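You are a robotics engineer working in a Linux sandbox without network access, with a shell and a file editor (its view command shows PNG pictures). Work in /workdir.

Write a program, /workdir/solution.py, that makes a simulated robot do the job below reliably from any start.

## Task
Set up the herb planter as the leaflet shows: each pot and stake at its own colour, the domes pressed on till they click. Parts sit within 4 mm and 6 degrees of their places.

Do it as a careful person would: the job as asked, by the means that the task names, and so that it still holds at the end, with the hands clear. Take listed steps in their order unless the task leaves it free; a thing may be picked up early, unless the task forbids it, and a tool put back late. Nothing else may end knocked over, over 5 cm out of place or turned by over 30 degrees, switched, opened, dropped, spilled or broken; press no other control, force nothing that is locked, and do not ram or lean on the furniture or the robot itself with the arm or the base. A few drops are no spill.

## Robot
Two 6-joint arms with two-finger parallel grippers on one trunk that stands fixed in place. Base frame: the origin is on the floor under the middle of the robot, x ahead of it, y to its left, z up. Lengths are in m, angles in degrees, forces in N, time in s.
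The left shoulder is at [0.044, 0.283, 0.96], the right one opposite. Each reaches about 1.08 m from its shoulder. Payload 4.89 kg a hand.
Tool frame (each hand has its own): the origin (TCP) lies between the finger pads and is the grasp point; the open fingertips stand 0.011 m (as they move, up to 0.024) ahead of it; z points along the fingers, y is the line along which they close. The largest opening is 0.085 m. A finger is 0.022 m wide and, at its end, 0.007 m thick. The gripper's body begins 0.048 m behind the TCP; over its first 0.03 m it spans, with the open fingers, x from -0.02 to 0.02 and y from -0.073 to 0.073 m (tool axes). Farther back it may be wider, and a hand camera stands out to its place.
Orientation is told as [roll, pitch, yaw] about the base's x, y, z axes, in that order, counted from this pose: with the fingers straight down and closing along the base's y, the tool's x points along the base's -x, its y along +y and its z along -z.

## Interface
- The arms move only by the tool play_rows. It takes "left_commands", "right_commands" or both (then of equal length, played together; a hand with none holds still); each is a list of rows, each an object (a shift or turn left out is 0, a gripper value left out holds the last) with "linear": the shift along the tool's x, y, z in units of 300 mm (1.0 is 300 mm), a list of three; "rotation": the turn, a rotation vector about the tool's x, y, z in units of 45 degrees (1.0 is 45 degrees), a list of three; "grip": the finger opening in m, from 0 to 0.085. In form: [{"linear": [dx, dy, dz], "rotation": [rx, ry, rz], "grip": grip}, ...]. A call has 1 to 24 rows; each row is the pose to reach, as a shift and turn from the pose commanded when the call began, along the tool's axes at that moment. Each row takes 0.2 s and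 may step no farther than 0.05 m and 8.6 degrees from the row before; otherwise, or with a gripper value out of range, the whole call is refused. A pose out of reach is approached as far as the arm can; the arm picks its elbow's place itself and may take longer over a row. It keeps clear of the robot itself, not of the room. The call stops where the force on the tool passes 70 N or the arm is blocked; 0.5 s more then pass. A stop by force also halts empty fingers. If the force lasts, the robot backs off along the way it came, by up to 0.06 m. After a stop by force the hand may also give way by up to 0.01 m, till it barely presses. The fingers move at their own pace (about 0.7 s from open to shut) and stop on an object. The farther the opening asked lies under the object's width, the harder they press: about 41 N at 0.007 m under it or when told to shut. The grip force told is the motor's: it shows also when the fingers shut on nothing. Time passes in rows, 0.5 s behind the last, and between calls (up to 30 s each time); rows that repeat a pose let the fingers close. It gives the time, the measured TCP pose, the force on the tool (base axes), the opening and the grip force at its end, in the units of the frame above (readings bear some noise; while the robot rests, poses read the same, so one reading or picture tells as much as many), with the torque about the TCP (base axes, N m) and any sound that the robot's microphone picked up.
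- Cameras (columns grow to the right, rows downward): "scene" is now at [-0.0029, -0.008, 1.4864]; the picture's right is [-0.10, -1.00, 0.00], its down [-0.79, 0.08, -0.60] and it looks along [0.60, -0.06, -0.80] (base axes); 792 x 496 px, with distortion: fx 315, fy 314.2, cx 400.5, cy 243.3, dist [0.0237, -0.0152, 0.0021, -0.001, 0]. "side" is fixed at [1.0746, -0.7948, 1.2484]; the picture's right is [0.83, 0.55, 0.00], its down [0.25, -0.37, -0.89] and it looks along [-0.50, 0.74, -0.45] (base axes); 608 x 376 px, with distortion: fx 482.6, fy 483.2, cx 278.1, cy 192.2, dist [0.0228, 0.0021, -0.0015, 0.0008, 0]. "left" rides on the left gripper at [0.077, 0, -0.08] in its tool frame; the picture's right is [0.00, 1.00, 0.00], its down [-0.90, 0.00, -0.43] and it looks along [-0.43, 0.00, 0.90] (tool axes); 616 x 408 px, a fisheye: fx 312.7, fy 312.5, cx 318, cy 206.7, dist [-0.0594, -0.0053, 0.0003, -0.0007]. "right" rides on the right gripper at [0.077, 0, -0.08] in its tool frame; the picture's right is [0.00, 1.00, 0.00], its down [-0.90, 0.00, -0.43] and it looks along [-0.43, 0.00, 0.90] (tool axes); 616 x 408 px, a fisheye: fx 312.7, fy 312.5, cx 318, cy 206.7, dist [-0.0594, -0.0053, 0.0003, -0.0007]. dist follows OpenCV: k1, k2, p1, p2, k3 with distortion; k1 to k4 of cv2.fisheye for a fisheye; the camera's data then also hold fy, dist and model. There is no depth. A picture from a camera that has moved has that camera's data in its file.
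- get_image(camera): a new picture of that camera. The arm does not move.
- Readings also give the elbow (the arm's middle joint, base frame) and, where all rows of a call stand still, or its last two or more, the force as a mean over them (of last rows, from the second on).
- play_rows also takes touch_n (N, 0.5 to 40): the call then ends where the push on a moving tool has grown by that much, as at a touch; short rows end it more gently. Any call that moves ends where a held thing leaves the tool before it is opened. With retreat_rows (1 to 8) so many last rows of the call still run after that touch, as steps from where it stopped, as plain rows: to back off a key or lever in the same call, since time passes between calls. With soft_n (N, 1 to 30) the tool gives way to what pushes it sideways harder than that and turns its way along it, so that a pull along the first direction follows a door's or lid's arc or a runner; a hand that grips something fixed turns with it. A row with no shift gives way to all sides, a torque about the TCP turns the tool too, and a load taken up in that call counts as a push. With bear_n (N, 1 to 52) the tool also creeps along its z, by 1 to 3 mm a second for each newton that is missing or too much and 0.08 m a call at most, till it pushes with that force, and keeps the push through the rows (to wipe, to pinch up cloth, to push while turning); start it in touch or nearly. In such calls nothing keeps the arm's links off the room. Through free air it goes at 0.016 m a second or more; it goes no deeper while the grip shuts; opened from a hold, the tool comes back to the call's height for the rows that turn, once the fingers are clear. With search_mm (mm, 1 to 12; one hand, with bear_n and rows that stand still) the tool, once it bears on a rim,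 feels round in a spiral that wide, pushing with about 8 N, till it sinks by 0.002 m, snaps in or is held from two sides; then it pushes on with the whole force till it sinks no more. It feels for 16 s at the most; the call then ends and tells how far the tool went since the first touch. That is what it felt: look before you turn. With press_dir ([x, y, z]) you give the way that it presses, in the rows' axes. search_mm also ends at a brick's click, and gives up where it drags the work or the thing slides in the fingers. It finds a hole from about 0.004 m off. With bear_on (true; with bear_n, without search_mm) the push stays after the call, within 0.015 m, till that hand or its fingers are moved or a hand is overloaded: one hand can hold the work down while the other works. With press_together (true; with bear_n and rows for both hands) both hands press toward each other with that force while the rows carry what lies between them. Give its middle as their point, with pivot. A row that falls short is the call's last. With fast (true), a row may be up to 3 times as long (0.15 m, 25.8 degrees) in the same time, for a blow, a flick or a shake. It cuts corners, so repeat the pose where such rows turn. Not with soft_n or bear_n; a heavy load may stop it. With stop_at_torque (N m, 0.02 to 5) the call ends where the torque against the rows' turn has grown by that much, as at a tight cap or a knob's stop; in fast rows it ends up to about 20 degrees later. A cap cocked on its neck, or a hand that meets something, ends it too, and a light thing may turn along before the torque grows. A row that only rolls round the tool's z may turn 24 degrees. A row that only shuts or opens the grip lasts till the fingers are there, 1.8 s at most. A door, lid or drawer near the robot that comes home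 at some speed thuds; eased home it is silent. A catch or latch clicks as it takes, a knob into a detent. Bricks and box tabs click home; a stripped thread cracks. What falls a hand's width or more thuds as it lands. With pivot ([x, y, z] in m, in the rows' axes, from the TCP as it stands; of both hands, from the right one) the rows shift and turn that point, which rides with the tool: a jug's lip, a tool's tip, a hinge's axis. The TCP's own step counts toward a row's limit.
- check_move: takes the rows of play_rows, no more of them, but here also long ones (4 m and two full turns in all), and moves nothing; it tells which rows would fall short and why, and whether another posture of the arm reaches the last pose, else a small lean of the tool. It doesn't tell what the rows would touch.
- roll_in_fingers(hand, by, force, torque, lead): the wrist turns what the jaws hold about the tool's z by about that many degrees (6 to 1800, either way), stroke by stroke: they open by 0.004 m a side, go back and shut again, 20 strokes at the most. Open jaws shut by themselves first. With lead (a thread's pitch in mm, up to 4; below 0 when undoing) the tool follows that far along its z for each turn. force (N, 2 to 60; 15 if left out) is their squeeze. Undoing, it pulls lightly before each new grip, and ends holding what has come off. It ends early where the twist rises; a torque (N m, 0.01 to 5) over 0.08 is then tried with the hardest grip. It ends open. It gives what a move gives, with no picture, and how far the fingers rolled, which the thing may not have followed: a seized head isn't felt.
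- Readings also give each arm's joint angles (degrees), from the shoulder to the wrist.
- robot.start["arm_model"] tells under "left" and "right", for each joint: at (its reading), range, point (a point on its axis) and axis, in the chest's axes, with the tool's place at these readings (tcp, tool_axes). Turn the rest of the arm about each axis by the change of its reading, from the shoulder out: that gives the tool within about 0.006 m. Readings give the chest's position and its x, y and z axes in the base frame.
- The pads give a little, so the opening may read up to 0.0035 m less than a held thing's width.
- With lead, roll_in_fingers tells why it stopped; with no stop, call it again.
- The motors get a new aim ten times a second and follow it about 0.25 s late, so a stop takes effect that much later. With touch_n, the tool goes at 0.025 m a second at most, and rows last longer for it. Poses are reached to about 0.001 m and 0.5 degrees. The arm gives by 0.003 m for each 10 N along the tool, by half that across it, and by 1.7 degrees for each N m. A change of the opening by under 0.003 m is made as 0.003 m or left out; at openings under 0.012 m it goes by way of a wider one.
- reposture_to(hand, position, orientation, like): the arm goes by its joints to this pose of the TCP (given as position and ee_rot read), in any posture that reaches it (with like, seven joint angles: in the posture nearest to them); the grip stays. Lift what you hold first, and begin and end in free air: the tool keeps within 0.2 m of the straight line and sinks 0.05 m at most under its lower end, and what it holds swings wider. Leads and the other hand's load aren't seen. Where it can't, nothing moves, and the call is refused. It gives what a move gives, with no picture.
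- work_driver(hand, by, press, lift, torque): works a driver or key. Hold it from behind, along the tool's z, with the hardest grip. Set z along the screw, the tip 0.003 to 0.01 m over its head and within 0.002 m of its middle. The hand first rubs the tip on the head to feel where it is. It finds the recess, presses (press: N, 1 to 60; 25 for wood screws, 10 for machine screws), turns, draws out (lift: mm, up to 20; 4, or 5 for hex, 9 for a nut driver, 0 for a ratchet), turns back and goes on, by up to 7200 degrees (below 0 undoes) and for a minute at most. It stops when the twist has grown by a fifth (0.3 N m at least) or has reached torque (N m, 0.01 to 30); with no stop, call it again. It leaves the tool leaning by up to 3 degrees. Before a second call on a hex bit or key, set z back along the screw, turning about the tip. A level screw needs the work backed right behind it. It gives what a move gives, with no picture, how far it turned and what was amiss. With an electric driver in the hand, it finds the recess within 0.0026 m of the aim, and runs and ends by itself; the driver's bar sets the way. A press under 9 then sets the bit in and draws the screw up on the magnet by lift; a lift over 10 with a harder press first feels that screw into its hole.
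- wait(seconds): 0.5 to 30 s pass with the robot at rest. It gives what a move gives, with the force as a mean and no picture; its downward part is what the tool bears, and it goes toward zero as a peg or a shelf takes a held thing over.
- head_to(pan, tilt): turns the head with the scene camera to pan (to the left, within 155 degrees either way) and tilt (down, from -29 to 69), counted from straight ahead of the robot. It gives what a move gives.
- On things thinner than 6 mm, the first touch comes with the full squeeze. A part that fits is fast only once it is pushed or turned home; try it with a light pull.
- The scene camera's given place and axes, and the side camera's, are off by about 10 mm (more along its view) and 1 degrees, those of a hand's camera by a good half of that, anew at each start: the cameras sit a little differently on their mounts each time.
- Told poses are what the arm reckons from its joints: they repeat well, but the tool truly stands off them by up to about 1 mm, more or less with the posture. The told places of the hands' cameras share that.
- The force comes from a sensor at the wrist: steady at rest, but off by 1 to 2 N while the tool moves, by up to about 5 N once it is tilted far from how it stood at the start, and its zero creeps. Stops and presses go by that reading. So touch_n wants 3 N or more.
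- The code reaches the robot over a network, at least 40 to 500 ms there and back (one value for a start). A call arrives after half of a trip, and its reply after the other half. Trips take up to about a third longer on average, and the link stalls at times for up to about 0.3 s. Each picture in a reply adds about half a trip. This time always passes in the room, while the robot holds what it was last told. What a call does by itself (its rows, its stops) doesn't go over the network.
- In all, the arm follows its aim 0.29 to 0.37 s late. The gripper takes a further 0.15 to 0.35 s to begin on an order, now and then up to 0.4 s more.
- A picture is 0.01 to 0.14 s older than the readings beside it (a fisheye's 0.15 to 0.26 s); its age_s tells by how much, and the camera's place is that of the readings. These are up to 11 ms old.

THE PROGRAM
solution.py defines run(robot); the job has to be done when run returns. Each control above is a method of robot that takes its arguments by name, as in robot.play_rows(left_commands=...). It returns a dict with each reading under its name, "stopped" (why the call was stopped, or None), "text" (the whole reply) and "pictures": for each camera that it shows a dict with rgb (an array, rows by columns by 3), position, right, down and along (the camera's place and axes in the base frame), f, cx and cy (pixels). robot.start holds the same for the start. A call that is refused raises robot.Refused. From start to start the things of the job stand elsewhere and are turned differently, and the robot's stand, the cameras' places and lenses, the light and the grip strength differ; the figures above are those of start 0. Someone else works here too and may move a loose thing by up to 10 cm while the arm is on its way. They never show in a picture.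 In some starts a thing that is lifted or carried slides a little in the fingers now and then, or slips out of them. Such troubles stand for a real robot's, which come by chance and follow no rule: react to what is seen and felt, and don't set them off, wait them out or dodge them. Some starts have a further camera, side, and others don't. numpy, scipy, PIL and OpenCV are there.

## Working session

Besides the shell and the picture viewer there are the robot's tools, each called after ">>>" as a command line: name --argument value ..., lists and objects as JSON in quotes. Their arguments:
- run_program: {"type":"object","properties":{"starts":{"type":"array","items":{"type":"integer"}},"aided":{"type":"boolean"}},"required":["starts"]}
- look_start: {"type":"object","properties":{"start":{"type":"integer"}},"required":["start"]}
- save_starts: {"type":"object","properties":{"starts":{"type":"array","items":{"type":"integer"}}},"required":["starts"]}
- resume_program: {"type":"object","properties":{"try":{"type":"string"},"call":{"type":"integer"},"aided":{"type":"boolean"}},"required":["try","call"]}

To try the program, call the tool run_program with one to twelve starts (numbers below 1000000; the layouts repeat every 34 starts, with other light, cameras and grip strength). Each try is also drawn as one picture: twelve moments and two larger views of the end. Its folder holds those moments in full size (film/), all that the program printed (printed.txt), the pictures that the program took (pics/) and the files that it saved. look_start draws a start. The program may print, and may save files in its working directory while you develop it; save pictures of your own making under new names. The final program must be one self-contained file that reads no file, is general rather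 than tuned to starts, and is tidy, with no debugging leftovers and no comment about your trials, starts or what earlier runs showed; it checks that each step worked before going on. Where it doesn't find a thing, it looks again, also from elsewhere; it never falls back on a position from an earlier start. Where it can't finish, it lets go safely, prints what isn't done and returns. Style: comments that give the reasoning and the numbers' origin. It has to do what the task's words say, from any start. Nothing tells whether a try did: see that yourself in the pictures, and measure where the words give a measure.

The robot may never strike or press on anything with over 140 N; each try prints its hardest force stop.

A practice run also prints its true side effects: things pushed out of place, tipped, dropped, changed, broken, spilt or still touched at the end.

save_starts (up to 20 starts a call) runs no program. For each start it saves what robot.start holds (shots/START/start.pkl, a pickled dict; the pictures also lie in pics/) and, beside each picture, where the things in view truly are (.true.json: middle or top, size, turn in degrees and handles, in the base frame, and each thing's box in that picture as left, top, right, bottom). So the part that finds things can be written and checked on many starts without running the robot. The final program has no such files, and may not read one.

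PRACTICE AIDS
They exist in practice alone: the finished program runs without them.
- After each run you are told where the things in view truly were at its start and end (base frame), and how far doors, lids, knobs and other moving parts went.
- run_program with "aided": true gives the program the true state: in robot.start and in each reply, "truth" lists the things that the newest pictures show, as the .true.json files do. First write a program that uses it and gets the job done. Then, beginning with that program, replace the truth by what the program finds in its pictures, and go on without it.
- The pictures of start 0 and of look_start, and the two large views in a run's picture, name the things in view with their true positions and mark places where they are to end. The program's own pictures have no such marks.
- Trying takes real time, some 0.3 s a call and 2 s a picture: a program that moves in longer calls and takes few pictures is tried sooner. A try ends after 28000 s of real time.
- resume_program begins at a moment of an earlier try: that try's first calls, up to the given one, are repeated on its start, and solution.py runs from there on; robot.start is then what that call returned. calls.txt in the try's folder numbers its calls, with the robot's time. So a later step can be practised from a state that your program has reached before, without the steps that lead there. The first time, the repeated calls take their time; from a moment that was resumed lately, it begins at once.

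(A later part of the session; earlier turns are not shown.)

```bash
cd /workdir && ls runs | tail -8 && grep -v candidate runs/017_start0/log.txt | cut -c1-220 | head -120
```

```text
016_start31
016_start9
017_start0
017_start11
017_start13
017_start2
017_start29
017_start9
[28 54s p7] calibrated deck [ -0.0   0.0 767.6] t0.0 y-0.0 q0.71 [74 69 66 75 73 72 74 64] [ 2.2 -3.0  3.8][-0.3  0.3 -0.7] ERR[ 0.6  1.1 -1.4] t0 y-0
[57 110s p15] calibrated deck [ -0.9  -0.5 768.5] t0.0 y-0.1 q0.74 [76 73 69 73 71 75 76 73] [  1.5   6.2 -12.8][-1.1  0.6 -0.4] ERR[-0.4  0.7 -0.5] t0 y-0
[57 110s p15] found tank [  1.0 133.7 813.3] t0.2 y-0.0 q0.54 [37 58 48]  
[82 155s p23] found green pot [-223.1   81.6  752.1] t1.5 y44.6 q0.50 [59 51 38]  ERR[-1.2 -0.2  1.1] t0 y-0
[82 155s p23] found yellow pot [-304.7   -8.2  752.4] t1.8 y44.4 q0.67 [76 54]  ERR[-0.2 -0.1  1.4] t0 y-0
[82 155s p23] found purple pot [-325.2  138.8  752.0] t2.1 y43.7 q0.56 [70 45 44]  ERR[-0.2 -0.1  1.0] t0 y34
[82 155s p23] found red pot [-223.6   -8.8  752.5] t1.6 y44.3 q0.67 [70 62]  ERR[-0.6 -0.8  1.5] t0 y-0
[82 155s p23] found dome for the green pot [304.5  79.9 750.1] t0.5 y43.2 q0.51 [62 43 42]  ERR[ 0.1 -0.1 -0.4] t0 y-0
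[82 155s p23] found dome for the yellow pot [333.6 -13.4 751.4] t2.1 y46.0 q0.47 [47 50 38]  ERR[-0.7  0.1  0.9] t0 y-124
[82 155s p23] found dome for the purple pot [212.8   9.5 750.4] t1.4 y44.4 q0.47 [52 49 39]  ERR[-0.5 -0.5 -0.1] t0 y-10
[82 155s p23] found dome for the red pot [236.3  97.2 750.5] t0.3 y46.3 q0.42 [44 40 40]  ERR[-0.5 -0.1  0.0] t0 y-9
[82 155s p23] found green stake [-260.0  263.8  750.8] t0.1 y179.9 q0.61 [66 54  0]  ERR[-1.2 -0.2 -0.2] t0 y-0
[82 155s p23] found yellow stake [-260.5  167.7  750.8] t0.2 y179.6 q0.70 [68 70 71]  ERR[-1.3 -0.1 -0.2] t0 y-0
[82 155s p23] found purple stake [-260.1  311.3  751.3] t0.3 y-179.9 q0.57 [62 50 56]  ERR[-1.5 -0.5  0.3] t0 y-0
[82 155s p23] found red stake [-260.3  215.6  751.0] t0.0 y179.8 q0.71 [74 70 67]  ERR[-1.3 -0.2 -0.0] t0 y-0
[82 155s p23] found gauge [221.5 180.3 749.9] t0.1 y45.5 q0.57 [62 62 45]  ERR[-0.7  0.1 -0.6] t0 y-0
[82 155s p23] found mast [294.9 129.8 765.6] t90.0 y179.9 q0.62 [56 75 51]  ERR[-0.4 -0.3 -0.4] t90 y-0
[82 155s p23] found lamp [  0.1 319.5 751.6] t1.5 y-0.1 q0.56 [62 47 61]  ERR[-1.4  0.2 -0.2] t0 y-0
[82 155s p23] plan deck cost 1.1 right [ -0.9   1.5 796.0] r[ 0.0 -0.0 90.0] -> [ -0.6 133.6 844.9] r[ 0.0 -0.0 90.0]
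[85 189s p24] hover deck [ -0.8  -0.5 768.5] t0.1 y-0.1 q0.75 [73 77 76 73]  ERR[-0.2  0.7 -0.5] t0 y-0
[89 197s p24] gripped deck [ -0.8   1.8 795.7] r[ 0.0  0.0 90.0] F [-0.5 -0.6  0.3] op 12.0 []
[92 202s p24] MOVED pot deck [ -1.0  -1.0 773.0] -> [ -1.0 131.0 841.0] t2 y-0
[92 202s p25] held deck [ -1.1 131.0 836.4] t2.4 y-0.0 q0.52 [52] slide[1.4 0.2 5.2][-0.1 -2.5 -0.1] q0.21/0.52 ERR[-0.5 -0.3 -0.6] t2 y-0
[92 202s p25] base tank [ -0.4 131.6 816.3] t0.2 y-0.1 q0.61 [61] d[ 0.2 -0.1 -0.1][-0.0 -0.0  0.2] 
[95 207s p25] peck deck [0.0 0.0] [-0.4  0.0 -0.3] F [-1.1 -0.1 -0.2] op 12.0 []
[98 210s p25] MOVED pot deck [ -1.0 131.0 841.0] -> [  0.0 132.0 821.0] t0 y-0
[98 210s p26] base tank [ -0.8 131.8 816.1] t0.2 y-0.1 q0.57 [57] d[-0.4  0.2 -0.2][-0.0 -0.0  0.0] 
[98 210s p26] check deck [ -0.8 131.6 816.6] t0.2 y0.1 q0.81 [81] off[ 0.0 -0.2 -0.5][-0.3  0.2  0.2] ERR[-0.8 -0.2 -0.4] t0 y-0
[98 210s p26] plan green pot cost 0.2 right [-222.5   83.2  816.1] r[-1.0  1.0 85.0] -> [-108.7  139.5  845.0] r[ 0.0  0.0 70.0]
[101 214s p27] hover green pot [-222.9   81.4  752.1] t1.8 y44.9 q0.57 [69 58 52 38]  ERR[-1.2 -0.3  1.0] t0 y-0
[105 222s p27] gripped green pot [-222.3   83.5  816.9] r[-1.0  1.0 85.0] F [-0.5 -0.8  0.7] op 43.7 []
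[108 226s p27] MOVED basil seedling pot [-221.0   83.0  786.0] -> [-108.0  140.0  864.0] t1 y-15
[108 226s p28] held green pot [-109.3  138.7  830.1] t0.6 y70.1 q0.49 [49] slide[0.5 0.3 0.1][-0.1  0.4  0.0] q0.49/0.49 ERR[-1.0 -1.1  1.1] t1 y-15
[108 226s p28] base deck [ -1.3 131.1 816.8] t0.2 y0.0 q0.60 [59] d[-0.5 -0.5  0.2][ 0.0  0.0 -0.0] ERR[-1.4 -0.7 -0.2] t0 y-0
[110 232s p28] peck green pot [0.0 0.0] [-0.1  0.7  1.6] F [-0.2 -0.3  0.9] op 43.7 []
[111 233s p28] peck green pot [0.0 0.0] [-0.1  0.7  1.6] F [-0.6 -0.4  0.6] op 43.7 []
[112 234s p28] peck green pot [0.0 0.0] [-0.2  1.0  1.5] F [-1.5  0.1  8.1] op 43.7 []
[115 238s p28] MOVED basil seedling pot [-108.0  140.0  864.0] -> [-109.0  139.0  816.0] t0 y-14
[115 238s p29] base deck [ -1.2 131.4 817.0] t0.2 y-0.1 q0.63 [62] d[0.1 0.3 0.2][ 0.0  0.0 -0.1] ERR[-1.2 -0.4 -0.0] t0 y-0
[115 238s p29] check green pot [-109.6  138.9  782.6] t1.2 y70.1 q0.40 [39] off[-0.3 -0.6  1.2][-1.0  0.2  0.2] ERR[-0.6  0.2  1.5] t0 y-14
[115 238s p29] plan yellow pot cost 0.9 right [-306.3   -7.0  816.5] r[-2.0 -0.0 94.0] -> [-46.1 139.5 845.2] r[-0.0  0.0 30.0]
[118 242s p30] hover yellow pot [-305.1   -8.6  752.6] t1.9 y43.9 q0.70 [73 77 51]  ERR[-0.3 -0.2  1.6] t0 y-0
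[122 250s p30] gripped yellow pot [-306.4   -7.8  816.0] r[-3.0  0.0 94.0] F [-0.8  0.1 -0.1] op 44.0 []
[125 256s p30] MOVED dill seedling pot [-305.0   -7.0  786.0] -> [-44.0 140.0 865.0] t2 y-64
[125 256s p31] held yellow pot [-45.6 139.0 831.3] t0.4 y29.8 q0.50 [49] slide[-0.5  0.0 -0.6][-0.1 -0.2 -0.0] q0.50/0.54 ERR[-1.0 -1.0  1.3] t2 y-64
[125 256s p31] base deck [ -0.8 131.4 817.0] t0.2 y-0.1 q0.61 [60] d[0.4 0.0 0.1][0.0 0.0 0.0] ERR[-0.9 -0.4  0.0] t0 y-0
[128 263s p31] peck yellow pot [0.0 0.0] [0.4 0.6 2.0] F [-0.9 -0.1  0.0] op 44.0 []
[129 265s p31] peck yellow pot [0.0 0.0] [0.4 0.6 2.0] F [-0.8 -0.2 -0.3] op 44.0 []
[130 266s p31] peck yellow pot [0.0 0.0] [0.4 0.7 1.0] F [-1.9 -0.2  8.2] op 43.7 []
[133 270s p31] MOVED dill seedling pot [-44.0 140.0 865.0] -> [-44.0 140.0 816.0] t0 y-65
[133 270s p32] base deck [ -0.6 132.2 817.0] t0.2 y-0.1 q0.62 [61] d[ 0.2  0.8 -0.0][-0.0  0.0 -0.0] ERR[-0.7  0.4  0.0] t0 y-0
[133 270s p32] check yellow pot [-45.6 140.1 782.0] t1.1 y29.8 q0.50 [50] off[ 0.2 -0.1  0.8][-0.6  0.7 -0.1] ERR[-0.6  0.7  1.0] t0 y-65
[133 270s p32] plan purple pot cost 0.8 right [-326.9  140.5  816.0] r[-2.0  0.0 94.0] -> [ 44.5 140.2 844.9] r[-0.0  0.0 30.0]
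[136 276s p33] hover purple pot [-325.1  138.6  752.4] t2.2 y43.5 q0.59 [62 71 44 43]  ERR[-0.0 -0.1  1.4] t0 y34
[140 284s p33] gripped purple pot [-327.0  140.6  816.2] r[-2.0  0.0 94.0] F [-0.4 -0.5  0.1] op 43.7 []
[143 290s p33] MOVED basil seedling pot [-109.0  139.0  816.0] -> [-105.0  142.0  816.0] t0 y-12
[143 290s p33] MOVED thyme seedling pot [-326.0  140.0  786.0] -> [ 36.0 135.0 866.0] t40 y-35
[143 290s p34] held purple pot [ 43.5 139.4 831.6] t0.3 y30.0 q0.01 [0] slide[0.0 0.1 0.0][-0.0  0.1  0.0] q0.01/0.03 ERR[7.5 4.3 0.6] t40 y-35
[143 290s p34] PRINT the purple pot doesn't show in the fingers
[143 290s p34] trouble purple pot
[148 296s p34] MOVED thyme seedling pot [ 36.0 135.0 866.0] -> [ 58.0 144.0 836.0] t48 y-44
[175 324s p44] PRINT the purple pot isn't to be found
[175 324s p44] plan red pot cost 0.2 right [-222.9   -7.2  816.6] r[-1.0  2.0 84.0] -> [107.5 140.1 844.7] r[ 0.0  0.0 60.0]
[178 330s p45] hover red pot [-223.5   -8.9  752.5] t1.7 y44.4 q0.71 [75 70 62]  ERR[-0.5 -0.8  1.5] t0 y-0
[182 338s p45] gripped red pot [-223.1   -6.9  816.8] r[-1.0  2.0 85.0] F [-0.4  0.3  0.0] op 43.7 []
[184 342s p45] TEXT ['stopped in row 7 (right hand): the held thing left the tool; the commanded pose is now the measured one']
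[184 342s p45] PRINT the right hand didn't arrive (stopped in row 7 (right hand): the held thing left the tool; the commanded pose is now the measured one)
[184 342s p45] trouble red pot
[189 347s p45] MOVED cress seedling pot [-223.0   -7.0  786.0] -> [-199.0   43.0  776.0] t76 y34
[216 376s p55] PRINT the red pot isn't to be found
[216 376s p55] plan dome for the green pot cost 1.0 right [304.7  80.1 786.2] r[-0.0  0.0 33.0] -> [-108.5  140.4  858.5] r[ 0.0  0.0 70.0]
[219 382s p56] hover dome for the green pot [304.4  79.8 750.8] t0.4 y42.2 q0.51 [51 61 45 36]  ERR[-0.1 -0.1  0.3] t0 y-0
[223 390s p56] gripped dome for the green pot [303.7  80.2 786.9] r[ 0.0 -0.0 32.0] F [-0.4 -0.2  0.2] op 50.1 []
[226 397s p56] MOVED thyme seedling pot [ 58.0 144.0 836.0] -> [ 35.0 145.0 836.0] t49 y-87
[226 397s p56] MOVED clear dome [305.0  80.0 774.0] -> [-107.0  142.0  895.0] t26 y30
[226 397s p57] held dome for the green pot [-108.2  140.4  864.4] t0.4 y69.8 q0.10 [10] slide[-0.3 -0.0  0.0][-0.0 -0.3 -0.0] q0.10/0.06 ERR[-0.7 -1.7 -7.1] t26 y30
[226 397s p57] PRINT the dome for the green pot doesn't show in the fingers
[226 397s p57] trouble dome for the green pot
[231 402s p57] MOVED clear dome [-107.0  142.0  895.0] -> [-30.0 263.0 789.0] t90 y-53
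[234 405s p59] found dome for the green pot [-390.2  164.9  755.1] t8.2 y45.2 q0.26 [19 20]  ERR[-363.7  -97.1  -10.6] t90 y-53
[235 413s p59] plan dome for the green pot cost 8.6 left [-395.2  166.1  790.9] r[-5.0 -7.0 45.0] -> [-108.5  140.4  858.5] r[-0.0  0.0 20.0]
[238 418s p60] hover dome for the green pot [-389.4  163.5  755.0] t10.1 y45.2 q0.17 [10 18 21]  ERR[-363.7  -98.1  -10.8] t90 y-53
[244 424s p62] found dome for the green pot [-203.5   49.3  750.2] t4.4 y44.9 q0.44 [43 44]  ERR[-174.2 -215.2  -15.3] t90 y-53
[244 424s p62] plan dome for the green pot cost 0.5 left [-204.1   46.6  786.2] r[ 4.0 -1.0  5.0] -> [-108.5  140.4  858.5] r[-0.0  0.0 20.0]
[247 431s p63] hover dome for the green pot [-198.6   47.3  749.3] t7.0 y44.6 q0.32 [22 38 44]  ERR[-171.5 -216.6  -16.4] t90 y-53
[278 470s p73] found dome for the green pot [-429.8   60.6  751.9] t12.4 y45.0 q0.30 [32 20]  ERR[-395.3 -203.7  -14.1] t90 y-53
[279 480s p73] plan dome for the green pot cost 7.2 left [-422.4   58.3  787.2] r[ 5.0 11.0 14.0] -> [-108.5  140.4  858.5] r[-0.0  0.0 20.0]
[282 485s p74] hover dome for the green pot [-429.3   60.3  751.7] t11.5 y44.7 q0.16 [ 8 30 17]  ERR[-395.3 -204.1  -14.2] t90 y-53
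[284 489s p74] TEXT ['the left forearm leant on something, up to 72 N', 'hardest press of base, trunk or arm so far: 47 N', 'stops so far: 1', 'stopped in row 7 (left hand): the arm was blocked (forearm on something outs
[284 489s p74] PRINT the left hand didn't arrive (stopped in row 7 (left hand): the arm was blocked (forearm on something outside); the commanded pose is now the measured one)
[284 489s p74] trouble dome for the green pot
[285 490s p74] TEXT ['hardest press of base, trunk or arm so far: 47 N', 'stops so far: 1']
[286 492s p74] TEXT ['the left forearm leant on something, up to 67 N', 'hardest press of base, trunk or arm so far: 67 N', 'stops so far: 1']
[288 495s p74] TEXT ['the left forearm leant on something, up to 76 N', 'hardest press of base, trunk or arm so far: 75 N', 'stops so far: 2', 'stopped in row 3 (left hand): the arm was blocked (forearm on something outs
[288 495s p74] PRINT the left hand didn't arrive (stopped in row 3 (left hand): the arm was blocked (forearm on something outside); the commanded pose is now the measured one)
[288 495s p74] trouble dome for the green pot
[289 496s p74] TEXT ['hardest press of base, trunk or arm so far: 75 N', 'stops so far: 2']
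[290 498s p74] TEXT ['hardest press of base, trunk or arm so far: 75 N', 'stops so far: 2']
[292 499s p74] TEXT ['the left forearm leant on something, up to 31 N', 'hardest press of base, trunk or arm so far: 75 N', 'stops so far: 3', 'stopped in row 2 (left hand): the arm was blocked (forearm on something outs
[292 499s p74] PRINT the left hand didn't arrive (stopped in row 2 (left hand): the arm was blocked (forearm on something outside); the commanded pose is now the measured one)
[292 499s p74] trouble dome for the green pot
[293 500s p74] TEXT ['the left forearm leant on something, up to 14 N', 'hardest press of base, trunk or arm so far: 75 N', 'stops so far: 3']
[294 502s p74] TEXT ['the left forearm leant on something, up to 58 N', 'hardest press of base, trunk or arm so far: 75 N', 'stops so far: 3']
[295 504s p74] TEXT ['the left forearm leant on something, up to 78 N', 'hardest press of base, trunk or arm so far: 75 N', 'stops so far: 4', 'stopped in row 2 (left hand): the arm was blocked (forearm on something outs
[295 504s p74] PRINT the left hand didn't arrive (stopped in row 2 (left hand): the arm was blocked (forearm on something outside); the commanded pose is now the measured one)
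[295 504s p74] trouble dome for the yellow pot
[296 506s p74] TEXT ['hardest press of base, trunk or arm so far: 75 N', 'stops so far: 4']
[297 507s p74] TEXT ['hardest press of base, trunk or arm so far: 75 N', 'stops so far: 4']
[299 509s p74] TEXT ['the left forearm leant on something, up to 67 N', 'hardest press of base, trunk or arm so far: 75 N', 'stops so far: 5', 'stopped in row 3 (left hand): the arm was blocked (forearm on something outs
[299 509s p74] PRINT the left hand didn't arrive (stopped in row 3 (left hand): the arm was blocked (forearm on something outside); the commanded pose is now the measured one)
[299 509s p74] trouble dome for the yellow pot
[300 510s p74] TEXT ['the left forearm leant on something, up to 15 N', 'hardest press of base, trunk or arm so far: 75 N', 'stops so far: 5']
[301 511s p74] TEXT ['the left forearm leant on something, up to 14 N', 'hardest press of base, trunk or arm so far: 75 N', 'stops so far: 5']
[303 513s p74] TEXT ['the left forearm leant on something, up to 38 N', 'hardest press of base, trunk or arm so far: 75 N', 'stops so far: 6', 'stopped in row 3 (left hand): the arm was blocked (forearm on something outs
[303 513s p74] PRINT the left hand didn't arrive (stopped in row 3 (left hand): the arm was blocked (forearm on something outside); the commanded pose is now the measured one)
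[303 513s p74] trouble dome for the yellow pot
[304 514s p74] TEXT ['hardest press of base, trunk or arm so far: 75 N', 'stops so far: 6']
[305 516s p74] TEXT ['hardest press of base, trunk or arm so far: 75 N', 'stops so far: 6']
[307 518s p74] TEXT ['the left forearm leant on something, up to 55 N', 'hardest press of base, trunk or arm so far: 75 N', 'stops so far: 7', 'stopped in row 3 (left hand): the arm was blocked (forearm on something outs
[307 518s p74] PRINT the left hand didn't arrive (stopped in row 3 (left hand): the arm was blocked (forearm on something outside); the commanded pose is now the measured one)
```

View /workdir/runs/017_start0/film.png

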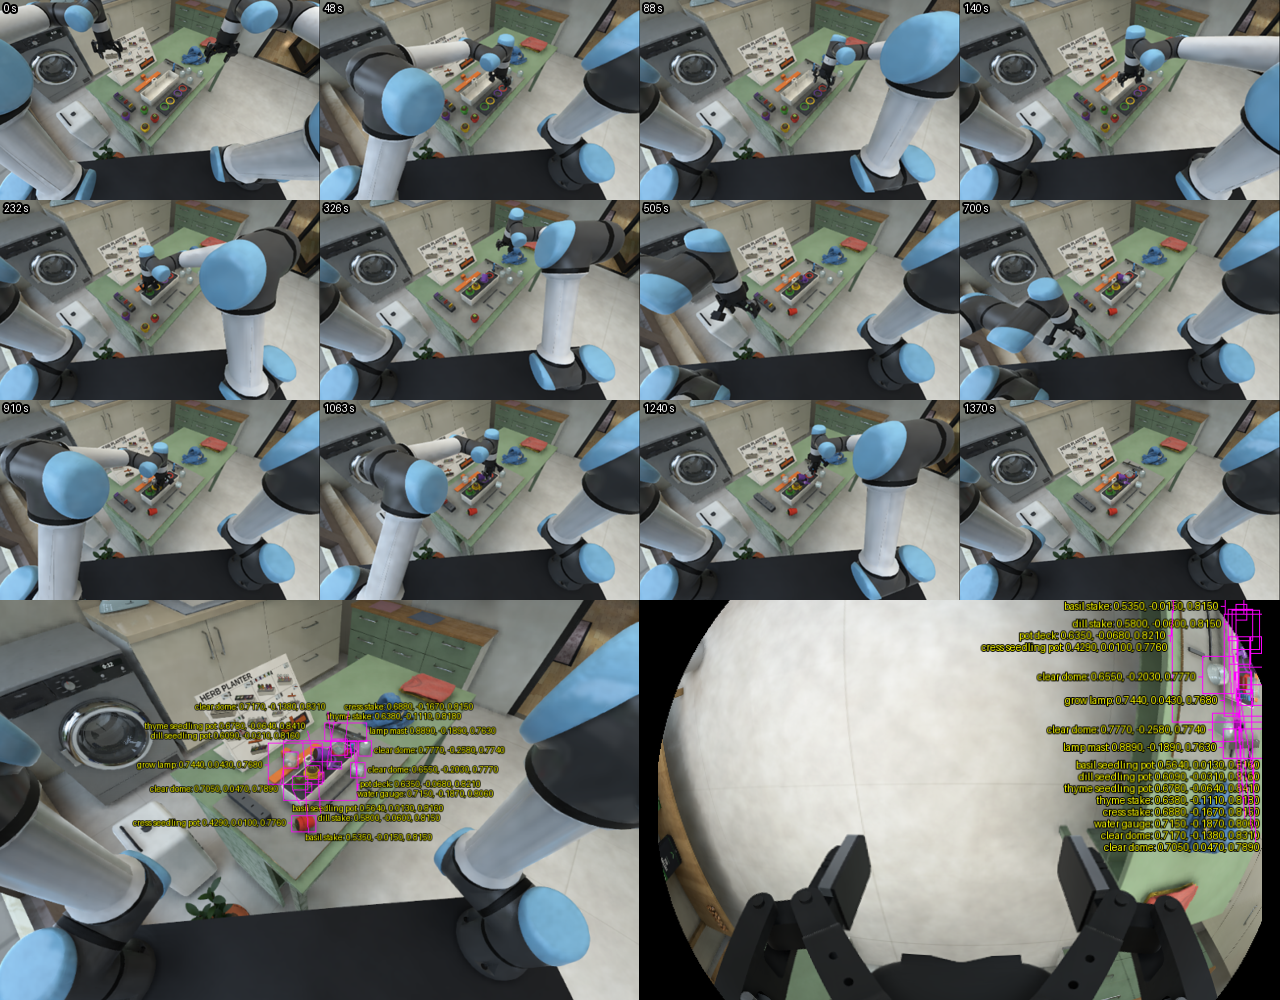

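```bash
cd /workdir && for s in 2 11; do echo "=== $s"; grep -v candidate runs/017_start$s/log.txt | grep -v " found \| base " | cut -c1-200 | head -75; done
```

```text
=== 2
[28 57s p7] calibrated deck [  0.0   0.0 768.1] t0.0 y-0.0 q0.66 [70 62 67 68 65 68 69 59] [-4.8  0.5 -3.4][-0.1 -0.3  0.7] ERR[ 0.4 -0.3 -0.9] t0 y0
[56 115s p15] calibrated deck [ -0.1   0.2 768.3] t0.0 y0.2 q0.66 [72 62 68 70 61 71 65 56] [-4.7  0.3 -4.5][-0.2 -0.3  0.5] ERR[ 0.4 -0.1 -0.7] t0 y0
[81 163s p23] plan deck cost 1.0 right [ -0.1   2.2 795.8] r[-0.0  0.0 90.0] -> [ -0.8 134.2 845.4] r[ 0.0 -0.0 90.0]
[84 197s p24] hover deck [ -0.1   0.2 768.2] t0.1 y0.2 q0.65 [68 71 65 56]  ERR[ 0.3 -0.1 -0.8] t0 y0
[88 206s p24] gripped deck [  0.3   2.6 795.9] r[ 0.0  0.0 90.0] F [-1.4 -0.5  1.5] op 12.0 []
[91 212s p24] MOVED pot deck [ -0.0   0.0 773.0] -> [ -2.0 131.0 847.0] t0 y0
[91 212s p25] held deck [ -1.0 131.7 842.7] t0.3 y0.7 q0.53 [53] slide[ 0.7 -0.5  0.1][ 0.2  0.2 -0.1] q0.53/0.53 ERR[ 0.6  0.6 -0.3] t0 y0
[94 218s p25] peck deck [0.0 0.0] [-0.2  0.7 -1.5] F [ 0.2 -0.6 -0.2] op 12.0 []
[97 222s p25] MOVED pot deck [ -2.0 131.0 847.0] -> [ -2.0 133.0 821.0] t0 y0
[97 222s p26] check deck [ -1.3 132.9 816.5] t0.4 y0.3 q0.77 [77] off[-0.5  0.2 -1.3][-0.6  0.1  0.0] ERR[ 0.4  0.4 -0.5] t0 y0
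[97 222s p26] plan green pot cost 0.1 right [-222.5   81.7  816.1] r[-0.0 -0.0 85.0] -> [-109.3  140.6  844.7] r[-0.0  0.0 80.0]
[100 226s p27] hover green pot [-222.7   80.8  751.9] t1.1 y44.7 q0.54 [61 58 36 46]  ERR[0.3 0.0 0.9] t0 y0
[104 235s p27] gripped green pot [-222.1   82.1  816.2] r[-0.0  1.0 84.0] F [-0.1 -0.8  0.1] op 43.7 []
[107 239s p27] MOVED basil seedling pot [-223.0   81.0  786.0] -> [-109.0  139.0  864.0] t1 y-4
[107 239s p28] held green pot [-109.5  138.5  830.6] t1.1 y80.3 q0.43 [42] slide[ 0.6 -0.1  0.1][ 0.0  0.9 -0.0] q0.43/0.44 ERR[-0.1 -0.1  1.6] t1 y-4
[110 247s p28] peck green pot [0.0 0.0] [-0.4  0.4  1.6] F [-0.6 -0.9  0.9] op 43.7 []
[111 248s p28] peck green pot [0.0 0.0] [-0.6  0.4  1.6] F [-0.4 -0.4  1.5] op 43.7 []
[112 250s p28] peck green pot [0.0 0.0] [-0.8  0.4  1.5] F [-1.6 -1.7  8.6] op 43.7 []
[115 255s p28] MOVED basil seedling pot [-109.0  139.0  864.0] -> [-110.0  141.0  816.0] t0 y-4
[115 255s p29] check green pot [-109.7  140.3  782.0] t1.4 y80.4 q0.41 [40] off[-0.5  0.0  1.5][-1.0  0.2  0.1] ERR[ 0.3 -0.1  1.0] t0 y-4
[115 255s p29] plan yellow pot cost 1.0 right [-305.6   -8.4  815.5] r[-2.0 -0.0 94.0] -> [-46.2 141.0 844.5] r[-0.0  0.0 30.0]
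[118 259s p30] hover yellow pot [-304.2  -10.0  751.4] t2.0 y43.6 q0.65 [69 70 47]  ERR[ 0.3 -0.4  0.4] t0 y0
[122 268s p30] gripped yellow pot [-305.6   -7.8  815.3] r[-2.0  0.0 93.0] F [-0.4  0.1  0.8] op 43.9 []
[125 274s p30] MOVED dill seedling pot [-305.0   -9.0  786.0] -> [-47.0 142.0 866.0] t1 y-63
[125 274s p31] held yellow pot [-46.6 141.4 831.2] t0.6 y30.4 q0.52 [51] slide[-0.1  0.1 -0.5][-0.1  0.3  0.0] q0.52/0.53 ERR[ 0.4 -0.5  0.2] t1 y-63
[128 282s p31] peck yellow pot [0.0 0.0] [-0.8  0.5  1.5] F [-0.2 -0.4  0.5] op 43.9 []
[129 283s p31] peck yellow pot [0.0 0.0] [-0.8  0.5  1.5] F [ 0.0 -0.5  0.8] op 43.9 []
[130 285s p31] peck yellow pot [0.0 0.0] [-0.6  0.4  1.4] F [-1.6 -1.0  8.0] op 43.9 []
[133 289s p31] MOVED dill seedling pot [-47.0 142.0 866.0] -> [-47.0 141.0 816.0] t0 y-63
[133 289s p32] check yellow pot [-47.2 140.8 781.4] t1.0 y29.9 q0.45 [45] off[-0.6  0.2  0.9][-0.3  0.6 -0.3] ERR[0.2 0.3 0.4] t0 y-63
[133 289s p32] plan purple pot cost 0.8 right [-304.6   72.9  815.1] r[-2.0  1.0 93.0] -> [ 43.5 141.4 844.4] r[-0.0  0.0 30.0]
[136 295s p33] hover purple pot [-304.2   71.0  751.4] t1.6 y42.9 q0.56 [64 63 50 37]  ERR[-0.3  0.0  0.4] t0 y0
[140 304s p33] gripped purple pot [-304.9   72.1  816.1] r[-1.0  1.0 93.0] F [ 0.2  0.1 -0.5] op 43.9 []
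[143 310s p33] MOVED thyme seedling pot [-304.0   72.0  786.0] -> [ 43.0 141.0 865.0] t8 y-63
[143 310s p34] held purple pot [ 40.5 138.6 830.9] t4.7 y30.1 q0.27 [27] slide[-0.6  0.1 -0.3][-0.0  4.3  0.0] q0.17/0.27 ERR[-0.0 -0.2  0.8] t8 y-63
[146 318s p34] peck purple pot [0.0 0.0] [-0.2 -0.3  1.9] F [-0.1  0.0  0.9] op 43.9 []
[147 319s p34] peck purple pot [0.0 0.0] [-0.3 -0.1  1.8] F [0.2 0.2 0.5] op 43.9 []
[148 320s p34] peck purple pot [0.0 0.0] [-0.3  0.1  1.8] F [-1.1  1.3  9.7] op 43.9 []
[151 325s p34] MOVED thyme seedling pot [ 43.0 141.0 865.0] -> [ 44.0 142.0 816.0] t0 y-63
[151 325s p35] check purple pot [ 44.0 141.3 782.1] t1.1 y30.1 q0.43 [42] off[0.0 0.2 1.7][-0.3  0.7 -0.1] ERR[ 0.2 -0.2  1.0] t0 y-63
[151 325s p35] plan red pot cost 0.5 right [-212.1  -34.4  815.3] r[-1.0  0.0 86.0] -> [107.1 141.8 844.4] r[-0.0  0.0 40.0]
[154 330s p36] hover red pot [-212.0  -35.6  751.6] t1.3 y46.1 q0.65 [69 62 59]  ERR[ 0.4 -0.3  0.6] t0 y121
[158 338s p36] gripped red pot [-212.5  -34.5  816.2] r[-1.0  1.0 86.0] F [ 0.1 -0.3 -0.3] op 43.2 []
[159 340s p36] TEXT ['stopped in row 2 (right hand): the held thing left the tool; the commanded pose is now the measured one']
[159 340s p36] PRINT the right hand didn't arrive (stopped in row 2 (right hand): the held thing left the tool; the commanded pose is now the measured one)
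[159 340s p36] trouble red pot
[167 350s p38] plan red pot cost 0.6 right [-211.8  -33.8  814.8] r[-1.0  2.0 85.0] -> [107.1 141.8 844.4] r[-0.0  0.0 40.0]
[170 353s p39] hover red pot [-212.5  -36.0  751.2] t1.8 y45.4 q0.66 [72 62 61]  ERR[ 0.3 -0.4  0.2] t0 y119
[174 362s p39] gripped red pot [-211.7  -34.4  815.2] r[-1.0  2.0 86.0] F [ 0.2 -0.2 -0.4] op 43.2 []
[177 368s p39] MOVED cress seedling pot [-212.0  -34.0  786.0] -> [107.0 141.0 866.0] t2 y74
[177 368s p40] held red pot [107.8 141.3 831.7] t0.4 y40.1 q0.54 [54] slide[-0.5 -0.2 -0.7][ 0.1 -0.1 -0.0] q0.54/0.55 ERR[ 0.4 -0.0  0.7] t2 y74
[180 376s p40] peck red pot [0.0 0.0] [-0.0  0.6  1.8] F [-0.1 -0.4 -1.2] op 43.2 []
[181 378s p40] peck red pot [0.0 0.0] [0.1 0.8 1.6] F [-0.2 -0.8  0.1] op 43.2 []
[182 379s p40] peck red pot [0.0 0.0] [0.1 1.1 1.5] F [-1.7 -0.9  8.0] op 43.2 []
[185 384s p40] MOVED cress seedling pot [107.0 141.0 866.0] -> [106.0 142.0 816.0] t0 y74
[185 384s p41] check red pot [106.8 141.9 781.7] t1.0 y40.2 q0.46 [45] off[-0.2  0.7  1.4][-0.4  0.5  0.0] ERR[0.7 0.2 0.7] t0 y74
[185 384s p41] plan dome for the green pot cost 1.3 right [316.4 -32.9 786.5] r[-3.0 -2.0 35.0] -> [-108.9  140.9  857.7] r[ -0.0   0.0 120.0]
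[188 390s p42] hover dome for the green pot [316.1 -33.2 750.6] t0.6 y43.7 q0.49 [55 55 41 35]  ERR[0.3 0.0 0.1] t0 y165
[192 398s p42] gripped dome for the green pot [315.7 -33.0 787.3] r[-0.0  1.0 34.0] F [ 0.1 -0.2 -0.1] op 49.9 []
[195 406s p42] MOVED basil seedling pot [-110.0  141.0  816.0] -> [-113.0  142.0  827.0] t22 y-11
[195 406s p42] MOVED clear dome [316.0 -33.0 774.0] -> [-105.0  138.0  891.0] t36 y-118
[195 406s p43] held dome for the green pot [-102.9  134.1  867.8] t11.7 y120.2 q0.32 [31] slide[ 1.2  0.2 -2.7][-0.0 11.2  0.0] q0.07/0.32 ERR[-0.3  0.5 -0.2] t36 y-118
[198 411s p43] peck dome for the green pot [0.0 0.0] [ 0.3 -0.9  9.3] F [-0.2  0.0 -0.5] op 49.2 []
[198 411s p43] pinned dome for the green pot [-101.9  132.5  869.5] t12.0 y120.3 q0.29 [28] high -1.7 ERR[ 2.0  0.4 12.5] t90 y210
[201 416s p43] peck dome for the green pot [0.0 0.0] [0.5 0.2 7.2] F [-0.1  0.2 -0.3] op 49.2 []
[205 421s p43] peck dome for the green pot [-0.3 -0.2] [-0.5 -0.4  7.1] F [-0.6 -0.3  0.2] op 49.2 []
[208 426s p43] peck dome for the green pot [-0.1  0.0] [0.3 0.3 7.0] F [-0.2 -0.1  0.0] op 49.2 []
[212 432s p43] peck dome for the green pot [ 0.7 -0.8] [ 0.9 -0.6  6.8] F [0.1 0.2 0.3] op 49.2 []
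[215 436s p43] peck dome for the green pot [-0.9  0.7] [-1.1  1.0  6.7] F [-0.1  0.3  0.6] op 49.2 []
[218 441s p43] peck dome for the green pot [-1.1 -1.0] [-1.1 -0.7  6.6] F [-0.4 -0.5 -0.4] op 49.2 []
[221 445s p43] peck dome for the green pot [0.9 1.5] [1.3 1.4 6.1] F [-0.2 -0.9  0.3] op 49.2 []
[222 447s p43] peck dome for the green pot [0.9 1.5] [0.9 1.4 5.2] F [-0.4 -0.4 -0.6] op 49.2 []
[223 448s p43] peck dome for the green pot [0.9 1.5] [1.2 2.1 2.9] F [ 0.3 -1.6  9.3] op 49.9 []
[226 453s p43] MOVED basil seedling pot [-113.0  142.0  827.0] -> [-108.0  139.0  816.0] t0 y-14
[226 453s p43] MOVED clear dome [-105.0  138.0  891.0] -> [-106.0  141.0  876.0] t90 y210
=== 11
[29 52s p7] calibrated deck [ -0.0   0.0 768.2] t0.0 y0.0 q0.73 [76 73 69 76 73 74 75 66] [-0.1 -0.6 -0.1][ 0.1 -0.2  0.1] ERR[-1.2  0.7 -0.8] t0 y-0
[58 109s p15] calibrated deck [  1.4  -0.7 767.9] t0.0 y-0.1 q0.72 [76 70 67 76 69 75 76 67] [-0.1 -1.1 -8.3][-0.4 -0.3  0.0] ERR[ 0.2 -0.0 -1.1] t0 y-0
[83 152s p23] plan deck cost 1.0 right [  1.4   1.3 795.4] r[ 0.0 -0.0 90.0] -> [  1.6 133.4 843.9] r[ 0.0 -0.0 90.0]
[86 186s p24] hover deck [  1.4  -0.7 767.9] t0.0 y-0.1 q0.72 [70 75 76 67]  ERR[ 0.2 -0.0 -1.1] t0 y-0
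[90 193s p24] gripped deck [  1.7   1.9 795.0] r[-0.0 -0.0 90.0] F [-0.7  0.1  0.2] op 11.9 []
[93 198s p24] MOVED pot deck [  1.0  -1.0 773.0] -> [  2.0 130.0 848.0] t0 y-0
[93 198s p25] held deck [  1.9 130.4 842.8] t0.5 y-0.1 q0.59 [59] slide[ 0.7 -0.0 -0.7][-0.3  0.1  0.0] q0.59/0.59 ERR[-0.2  0.2 -1.2] t0 y-0
[96 203s p25] peck deck [0.0 0.0] [-0.3 -0.3 -0.2] F [-0.7  0.0  1.0] op 11.9 []
[99 208s p25] MOVED pot deck [  2.0 130.0 848.0] -> [  1.0 132.0 821.0] t0 y-0
[99 208s p26] check deck [  1.4 131.2 816.0] t0.4 y-0.0 q0.79 [78] off[-0.1 -0.8 -0.2][0.3 0.2 0.0] ERR[ 0.7 -0.4 -1.0] t0 y-0
[99 208s p26] plan green pot cost 0.1 right [-220.6   81.8  815.8] r[ 0.0 -0.0 85.0] -> [-106.5  139.1  844.4] r[ 0.0 -0.0 80.0]
[102 211s p27] hover green pot [-220.6   80.8  751.6] t1.3 y44.2 q0.57 [60 64 46 48]  ERR[ 0.1 -0.3  0.6] t0 y-0
[106 219s p27] gripped green pot [-220.7   81.5  815.0] r[-1.0  1.0 84.0] F [-0.4  0.4 -0.1] op 43.5 []
[109 223s p27] MOVED basil seedling pot [-221.0   82.0  786.0] -> [-107.0  142.0  865.0] t2 y-4
[109 223s p28] held green pot [-107.4  139.2  832.1] t0.7 y79.9 q0.45 [44] slide[ 0.3 -0.0 -2.2][-0.0  0.8  0.0] q0.34/0.45 ERR[-0.3 -2.3  2.1] t2 y-4
[111 229s p28] peck green pot [0.0 0.0] [0.4 0.2 2.5] F [-0.3  0.2  0.7] op 43.5 []
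[112 230s p28] peck green pot [0.0 0.0] [0.4 0.3 2.4] F [-0.4  0.8  0.9] op 43.5 []
[113 231s p28] peck green pot [0.0 0.0] [0.4 0.5 2.4] F [-3.0 -1.2 10.6] op 43.5 []
[116 235s p28] MOVED basil seedling pot [-107.0  142.0  865.0] -> [-106.0  141.0  816.0] t0 y-4
[116 235s p29] check green pot [-106.8  138.7  783.1] t1.1 y80.4 q0.41 [41] off[ 0.4 -1.1  2.6][-1.5 -0.2  0.5] ERR[-0.7 -1.6  2.1] t0 y-4
[116 235s p29] plan yellow pot cost 1.0 right [-321.4  -18.7  815.7] r[-2.0 -0.0 94.0] -> [-43.9 139.3 844.3] r[ 0.0  0.0 30.0]
[119 239s p30] hover yellow pot [-320.0  -20.5  751.4] t2.1 y43.0 q0.66 [70 73 46]  ERR[-0.1 -0.3  0.4] t0 y-112
[123 246s p30] gripped yellow pot [-321.1  -19.0  816.0] r[-3.0  0.0 93.0] F [-1.1 -0.3  2.5] op 43.9 []
[126 252s p30] MOVED dill seedling pot [-321.0  -19.0  786.0] -> [-42.0 141.0 865.0] t3 y185
[126 252s p31] held yellow pot [-43.7 140.3 830.7] t0.6 y29.8 q0.51 [50] slide[-0.2 -0.0 -0.4][-0.1 -0.1 -0.0] q0.51/0.53 ERR[-1.3 -0.9  0.7] t3 y185
[129 258s p31] peck yellow pot [0.0 0.0] [-0.0 -0.9  2.2] F [-0.5  0.1  0.6] op 43.9 []
[130 260s p31] peck yellow pot [0.0 0.0] [-0.0 -0.8  2.1] F [-0.2  0.3  0.6] op 43.9 []
[131 261s p31] peck yellow pot [0.0 0.0] [ 0.3 -0.7  1.7] F [-1.3  0.0  8.7] op 43.9 []
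[134 265s p31] MOVED dill seedling pot [-42.0 141.0 865.0] -> [-44.0 139.0 816.0] t0 y185
[134 265s p32] check yellow pot [-44.5 138.4 781.7] t1.6 y30.3 q0.47 [47] off[-0.3 -1.0  1.2][-1.3  1.1  0.4] ERR[ 0.1 -0.4  0.7] t0 y185
[134 265s p32] plan purple pot cost 0.9 right [-292.9  108.0  815.7] r[-1.0 -1.0 95.0] -> [ 46.0 138.8 844.3] r[ 0.0  0.0 30.0]
[137 270s p33] hover purple pot [-291.6  107.1  751.8] t1.6 y43.9 q0.58 [63 66 49 45]  ERR[-0.2 -0.4  0.8] t0 y-6
[141 278s p33] gripped purple pot [-292.7  107.9  815.6] r[-2.0  0.0 94.0] F [-0.1  0.2 -0.2] op 43.2 []
[144 284s p33] MOVED thyme seedling pot [-292.0  108.0  786.0] -> [ 42.0 136.0 865.0] t22 y-70
[144 284s p34] held purple pot [ 42.2 136.4 828.9] t4.7 y29.9 q0.09 [9] slide[-0.7 -0.1  1.8][ 0.0  4.6 -0.0] q0.02/0.09 ERR[ 2.3  1.2 -1.2] t22 y-70
[144 284s p34] PRINT the purple pot doesn't show in the fingers
[144 284s p34] trouble purple pot
[149 290s p34] MOVED thyme seedling pot [ 42.0 136.0 865.0] -> [ 59.0 144.0 836.0] t49 y-57
[176 317s p44] PRINT the purple pot isn't to be found
[176 317s p44] plan red pot cost 0.2 right [-221.1   -7.7  814.9] r[-2.0  0.0 85.0] -> [109.0 138.7 844.1] r[ 0.0  0.0 60.0]
[179 323s p45] hover red pot [-220.7   -9.6  751.5] t1.7 y45.2 q0.68 [71 68 62]  ERR[-0.6 -0.6  0.5] t0 y-0
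[183 330s p45] gripped red pot [-220.9   -8.3  815.2] r[-2.0  1.0 85.0] F [-0.2 -0.2  0.1] op 43.5 []
[186 336s p45] MOVED thyme seedling pot [ 59.0 144.0 836.0] -> [ 50.0 153.0 837.0] t52 y-14
[186 336s p45] MOVED cress seedling pot [-220.0   -8.0  786.0] -> [110.0 140.0 864.0] t2 y-25
[186 336s p46] held red pot [108.8 138.0 831.1] t0.6 y60.2 q0.53 [53] slide[ 0.2 -0.0 -1.4][-0.1  0.9  0.0] q0.47/0.53 ERR[-0.5 -1.7  2.1] t2 y-25
[189 342s p46] peck red pot [0.0 0.0] [-0.5 -0.6 10.6] F [-2.6 -0.5 -1.2] op 43.5 []
[190 343s p46] peck red pot [0.0 0.0] [ 0.0 -0.2  2.6] F [-1.0 -0.4  0.5] op 43.5 []
[191 345s p46] peck red pot [0.0 0.0] [-0.1 -0.2  2.5] F [-0.8 -0.2  0.8] op 43.5 []
[194 349s p46] MOVED cress seedling pot [110.0 140.0 864.0] -> [110.0 140.0 816.0] t0 y-25
[194 349s p47] check red pot [109.9 139.3 782.1] t1.5 y59.8 q0.48 [47] off[-0.2 -0.8  2.3][-1.5  0.7 -0.2] ERR[ 0.1 -0.5  1.1] t0 y-25
[194 349s p47] plan dome for the green pot cost 1.3 right [337.4  84.7 785.8] r[-0.0  0.0 45.0] -> [-105.6  139.8  857.6] r[ 0.0  0.0 50.0]
[197 354s p48] hover dome for the green pot [337.1  84.3 750.3] t0.2 y45.9 q0.53 [59 53 46 39]  ERR[-0.8 -0.4 -0.2] t0 y85
[201 361s p48] gripped dome for the green pot [336.9  84.4 786.4] r[-0.0 -0.0 46.0] F [-0.3  0.1 -0.3] op 49.6 []
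[204 368s p48] MOVED pot deck [  1.0 132.0 821.0] -> [-66.0 142.0 821.0] t0 y-2
[204 368s p48] MOVED basil seedling pot [-106.0  141.0  816.0] -> [-173.0  155.0  816.0] t0 y-6
[204 368s p48] MOVED dill seedling pot [-44.0 139.0 816.0] -> [-115.0  153.0  828.0] t22 y190
[204 368s p48] MOVED thyme seedling pot [ 50.0 153.0 837.0] -> [-26.0 160.0 836.0] t49 y-35
[204 368s p48] MOVED cress seedling pot [110.0 140.0 816.0] -> [ 41.0 145.0 816.0] t0 y-30
[204 368s p48] MOVED clear dome [338.0  85.0 774.0] -> [-102.0  140.0  891.0] t27 y88
[204 368s p49] held dome for the green pot [-94.8 148.8 863.7] t10.5 y49.4 q0.24 [23] slide[-4.5  0.0  1.7][  0.0 -10.0   0.0] q0.04/0.24 ERR[ 4.8  5.3 -4.1] t27 y88
[206 371s p49] TEXT ['stopped in row 2 (right hand): the held thing left the tool; the commanded pose is now the measured one']
[206 371s p49] PRINT the right hand didn't arrive (stopped in row 2 (right hand): the held thing left the tool; the commanded pose is now the measured one)
[206 371s p49] trouble dome for the green pot
[207 374s p49] TEXT ['heard: thud']
[211 378s p49] MOVED pot deck [-66.0 142.0 821.0] -> [-72.0 144.0 821.0] t0 y-3
[211 378s p49] MOVED basil seedling pot [-173.0  155.0  816.0] -> [-179.0  157.0  816.0] t0 y-6
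[211 378s p49] MOVED dill seedling pot [-115.0  153.0  828.0] -> [-117.0  154.0  816.0] t0 y188
[211 378s p49] MOVED thyme seedling pot [-26.0 160.0 836.0] -> [-31.0 161.0 836.0] t49 y-36
[211 378s p49] MOVED cress seedling pot [ 41.0 145.0 816.0] -> [ 37.0 146.0 816.0] t0 y-30
[211 378s p49] MOVED clear dome [-102.0  140.0  891.0] -> [-167.0   69.0  777.0] t90 y-21
[215 391s p51] plan dome for the green pot cost 13.2 left [-57.2 229.7 789.0] r[-16.0  18.0  94.0] -> [-105.6  139.8  857.6] r[ 0.0  0.0 20.0]
[219 398s p52] hover dome for the green pot [-58.5 215.2 756.2] t22.7 y42.8 q0.22 [ 7 42 38]  ERR[109.4 155.2   0.9] t90 y-21
[250 437s p62] PRINT the dome for the green pot isn't to be found
[250 437s p62] plan dome for the yellow pot cost 1.8 right [313.8 -76.5 782.6] r[18.0 -8.0 32.0] -> [-42.6 139.7 857.4] r[ 0.0  0.0 40.0]
[253 446s p63] hover dome for the yellow pot [313.8 -61.7 749.2] t23.1 y40.5 q0.58 [61 57 53 52]  ERR[ 0.2 -0.3 -1.2] t24 y37
```

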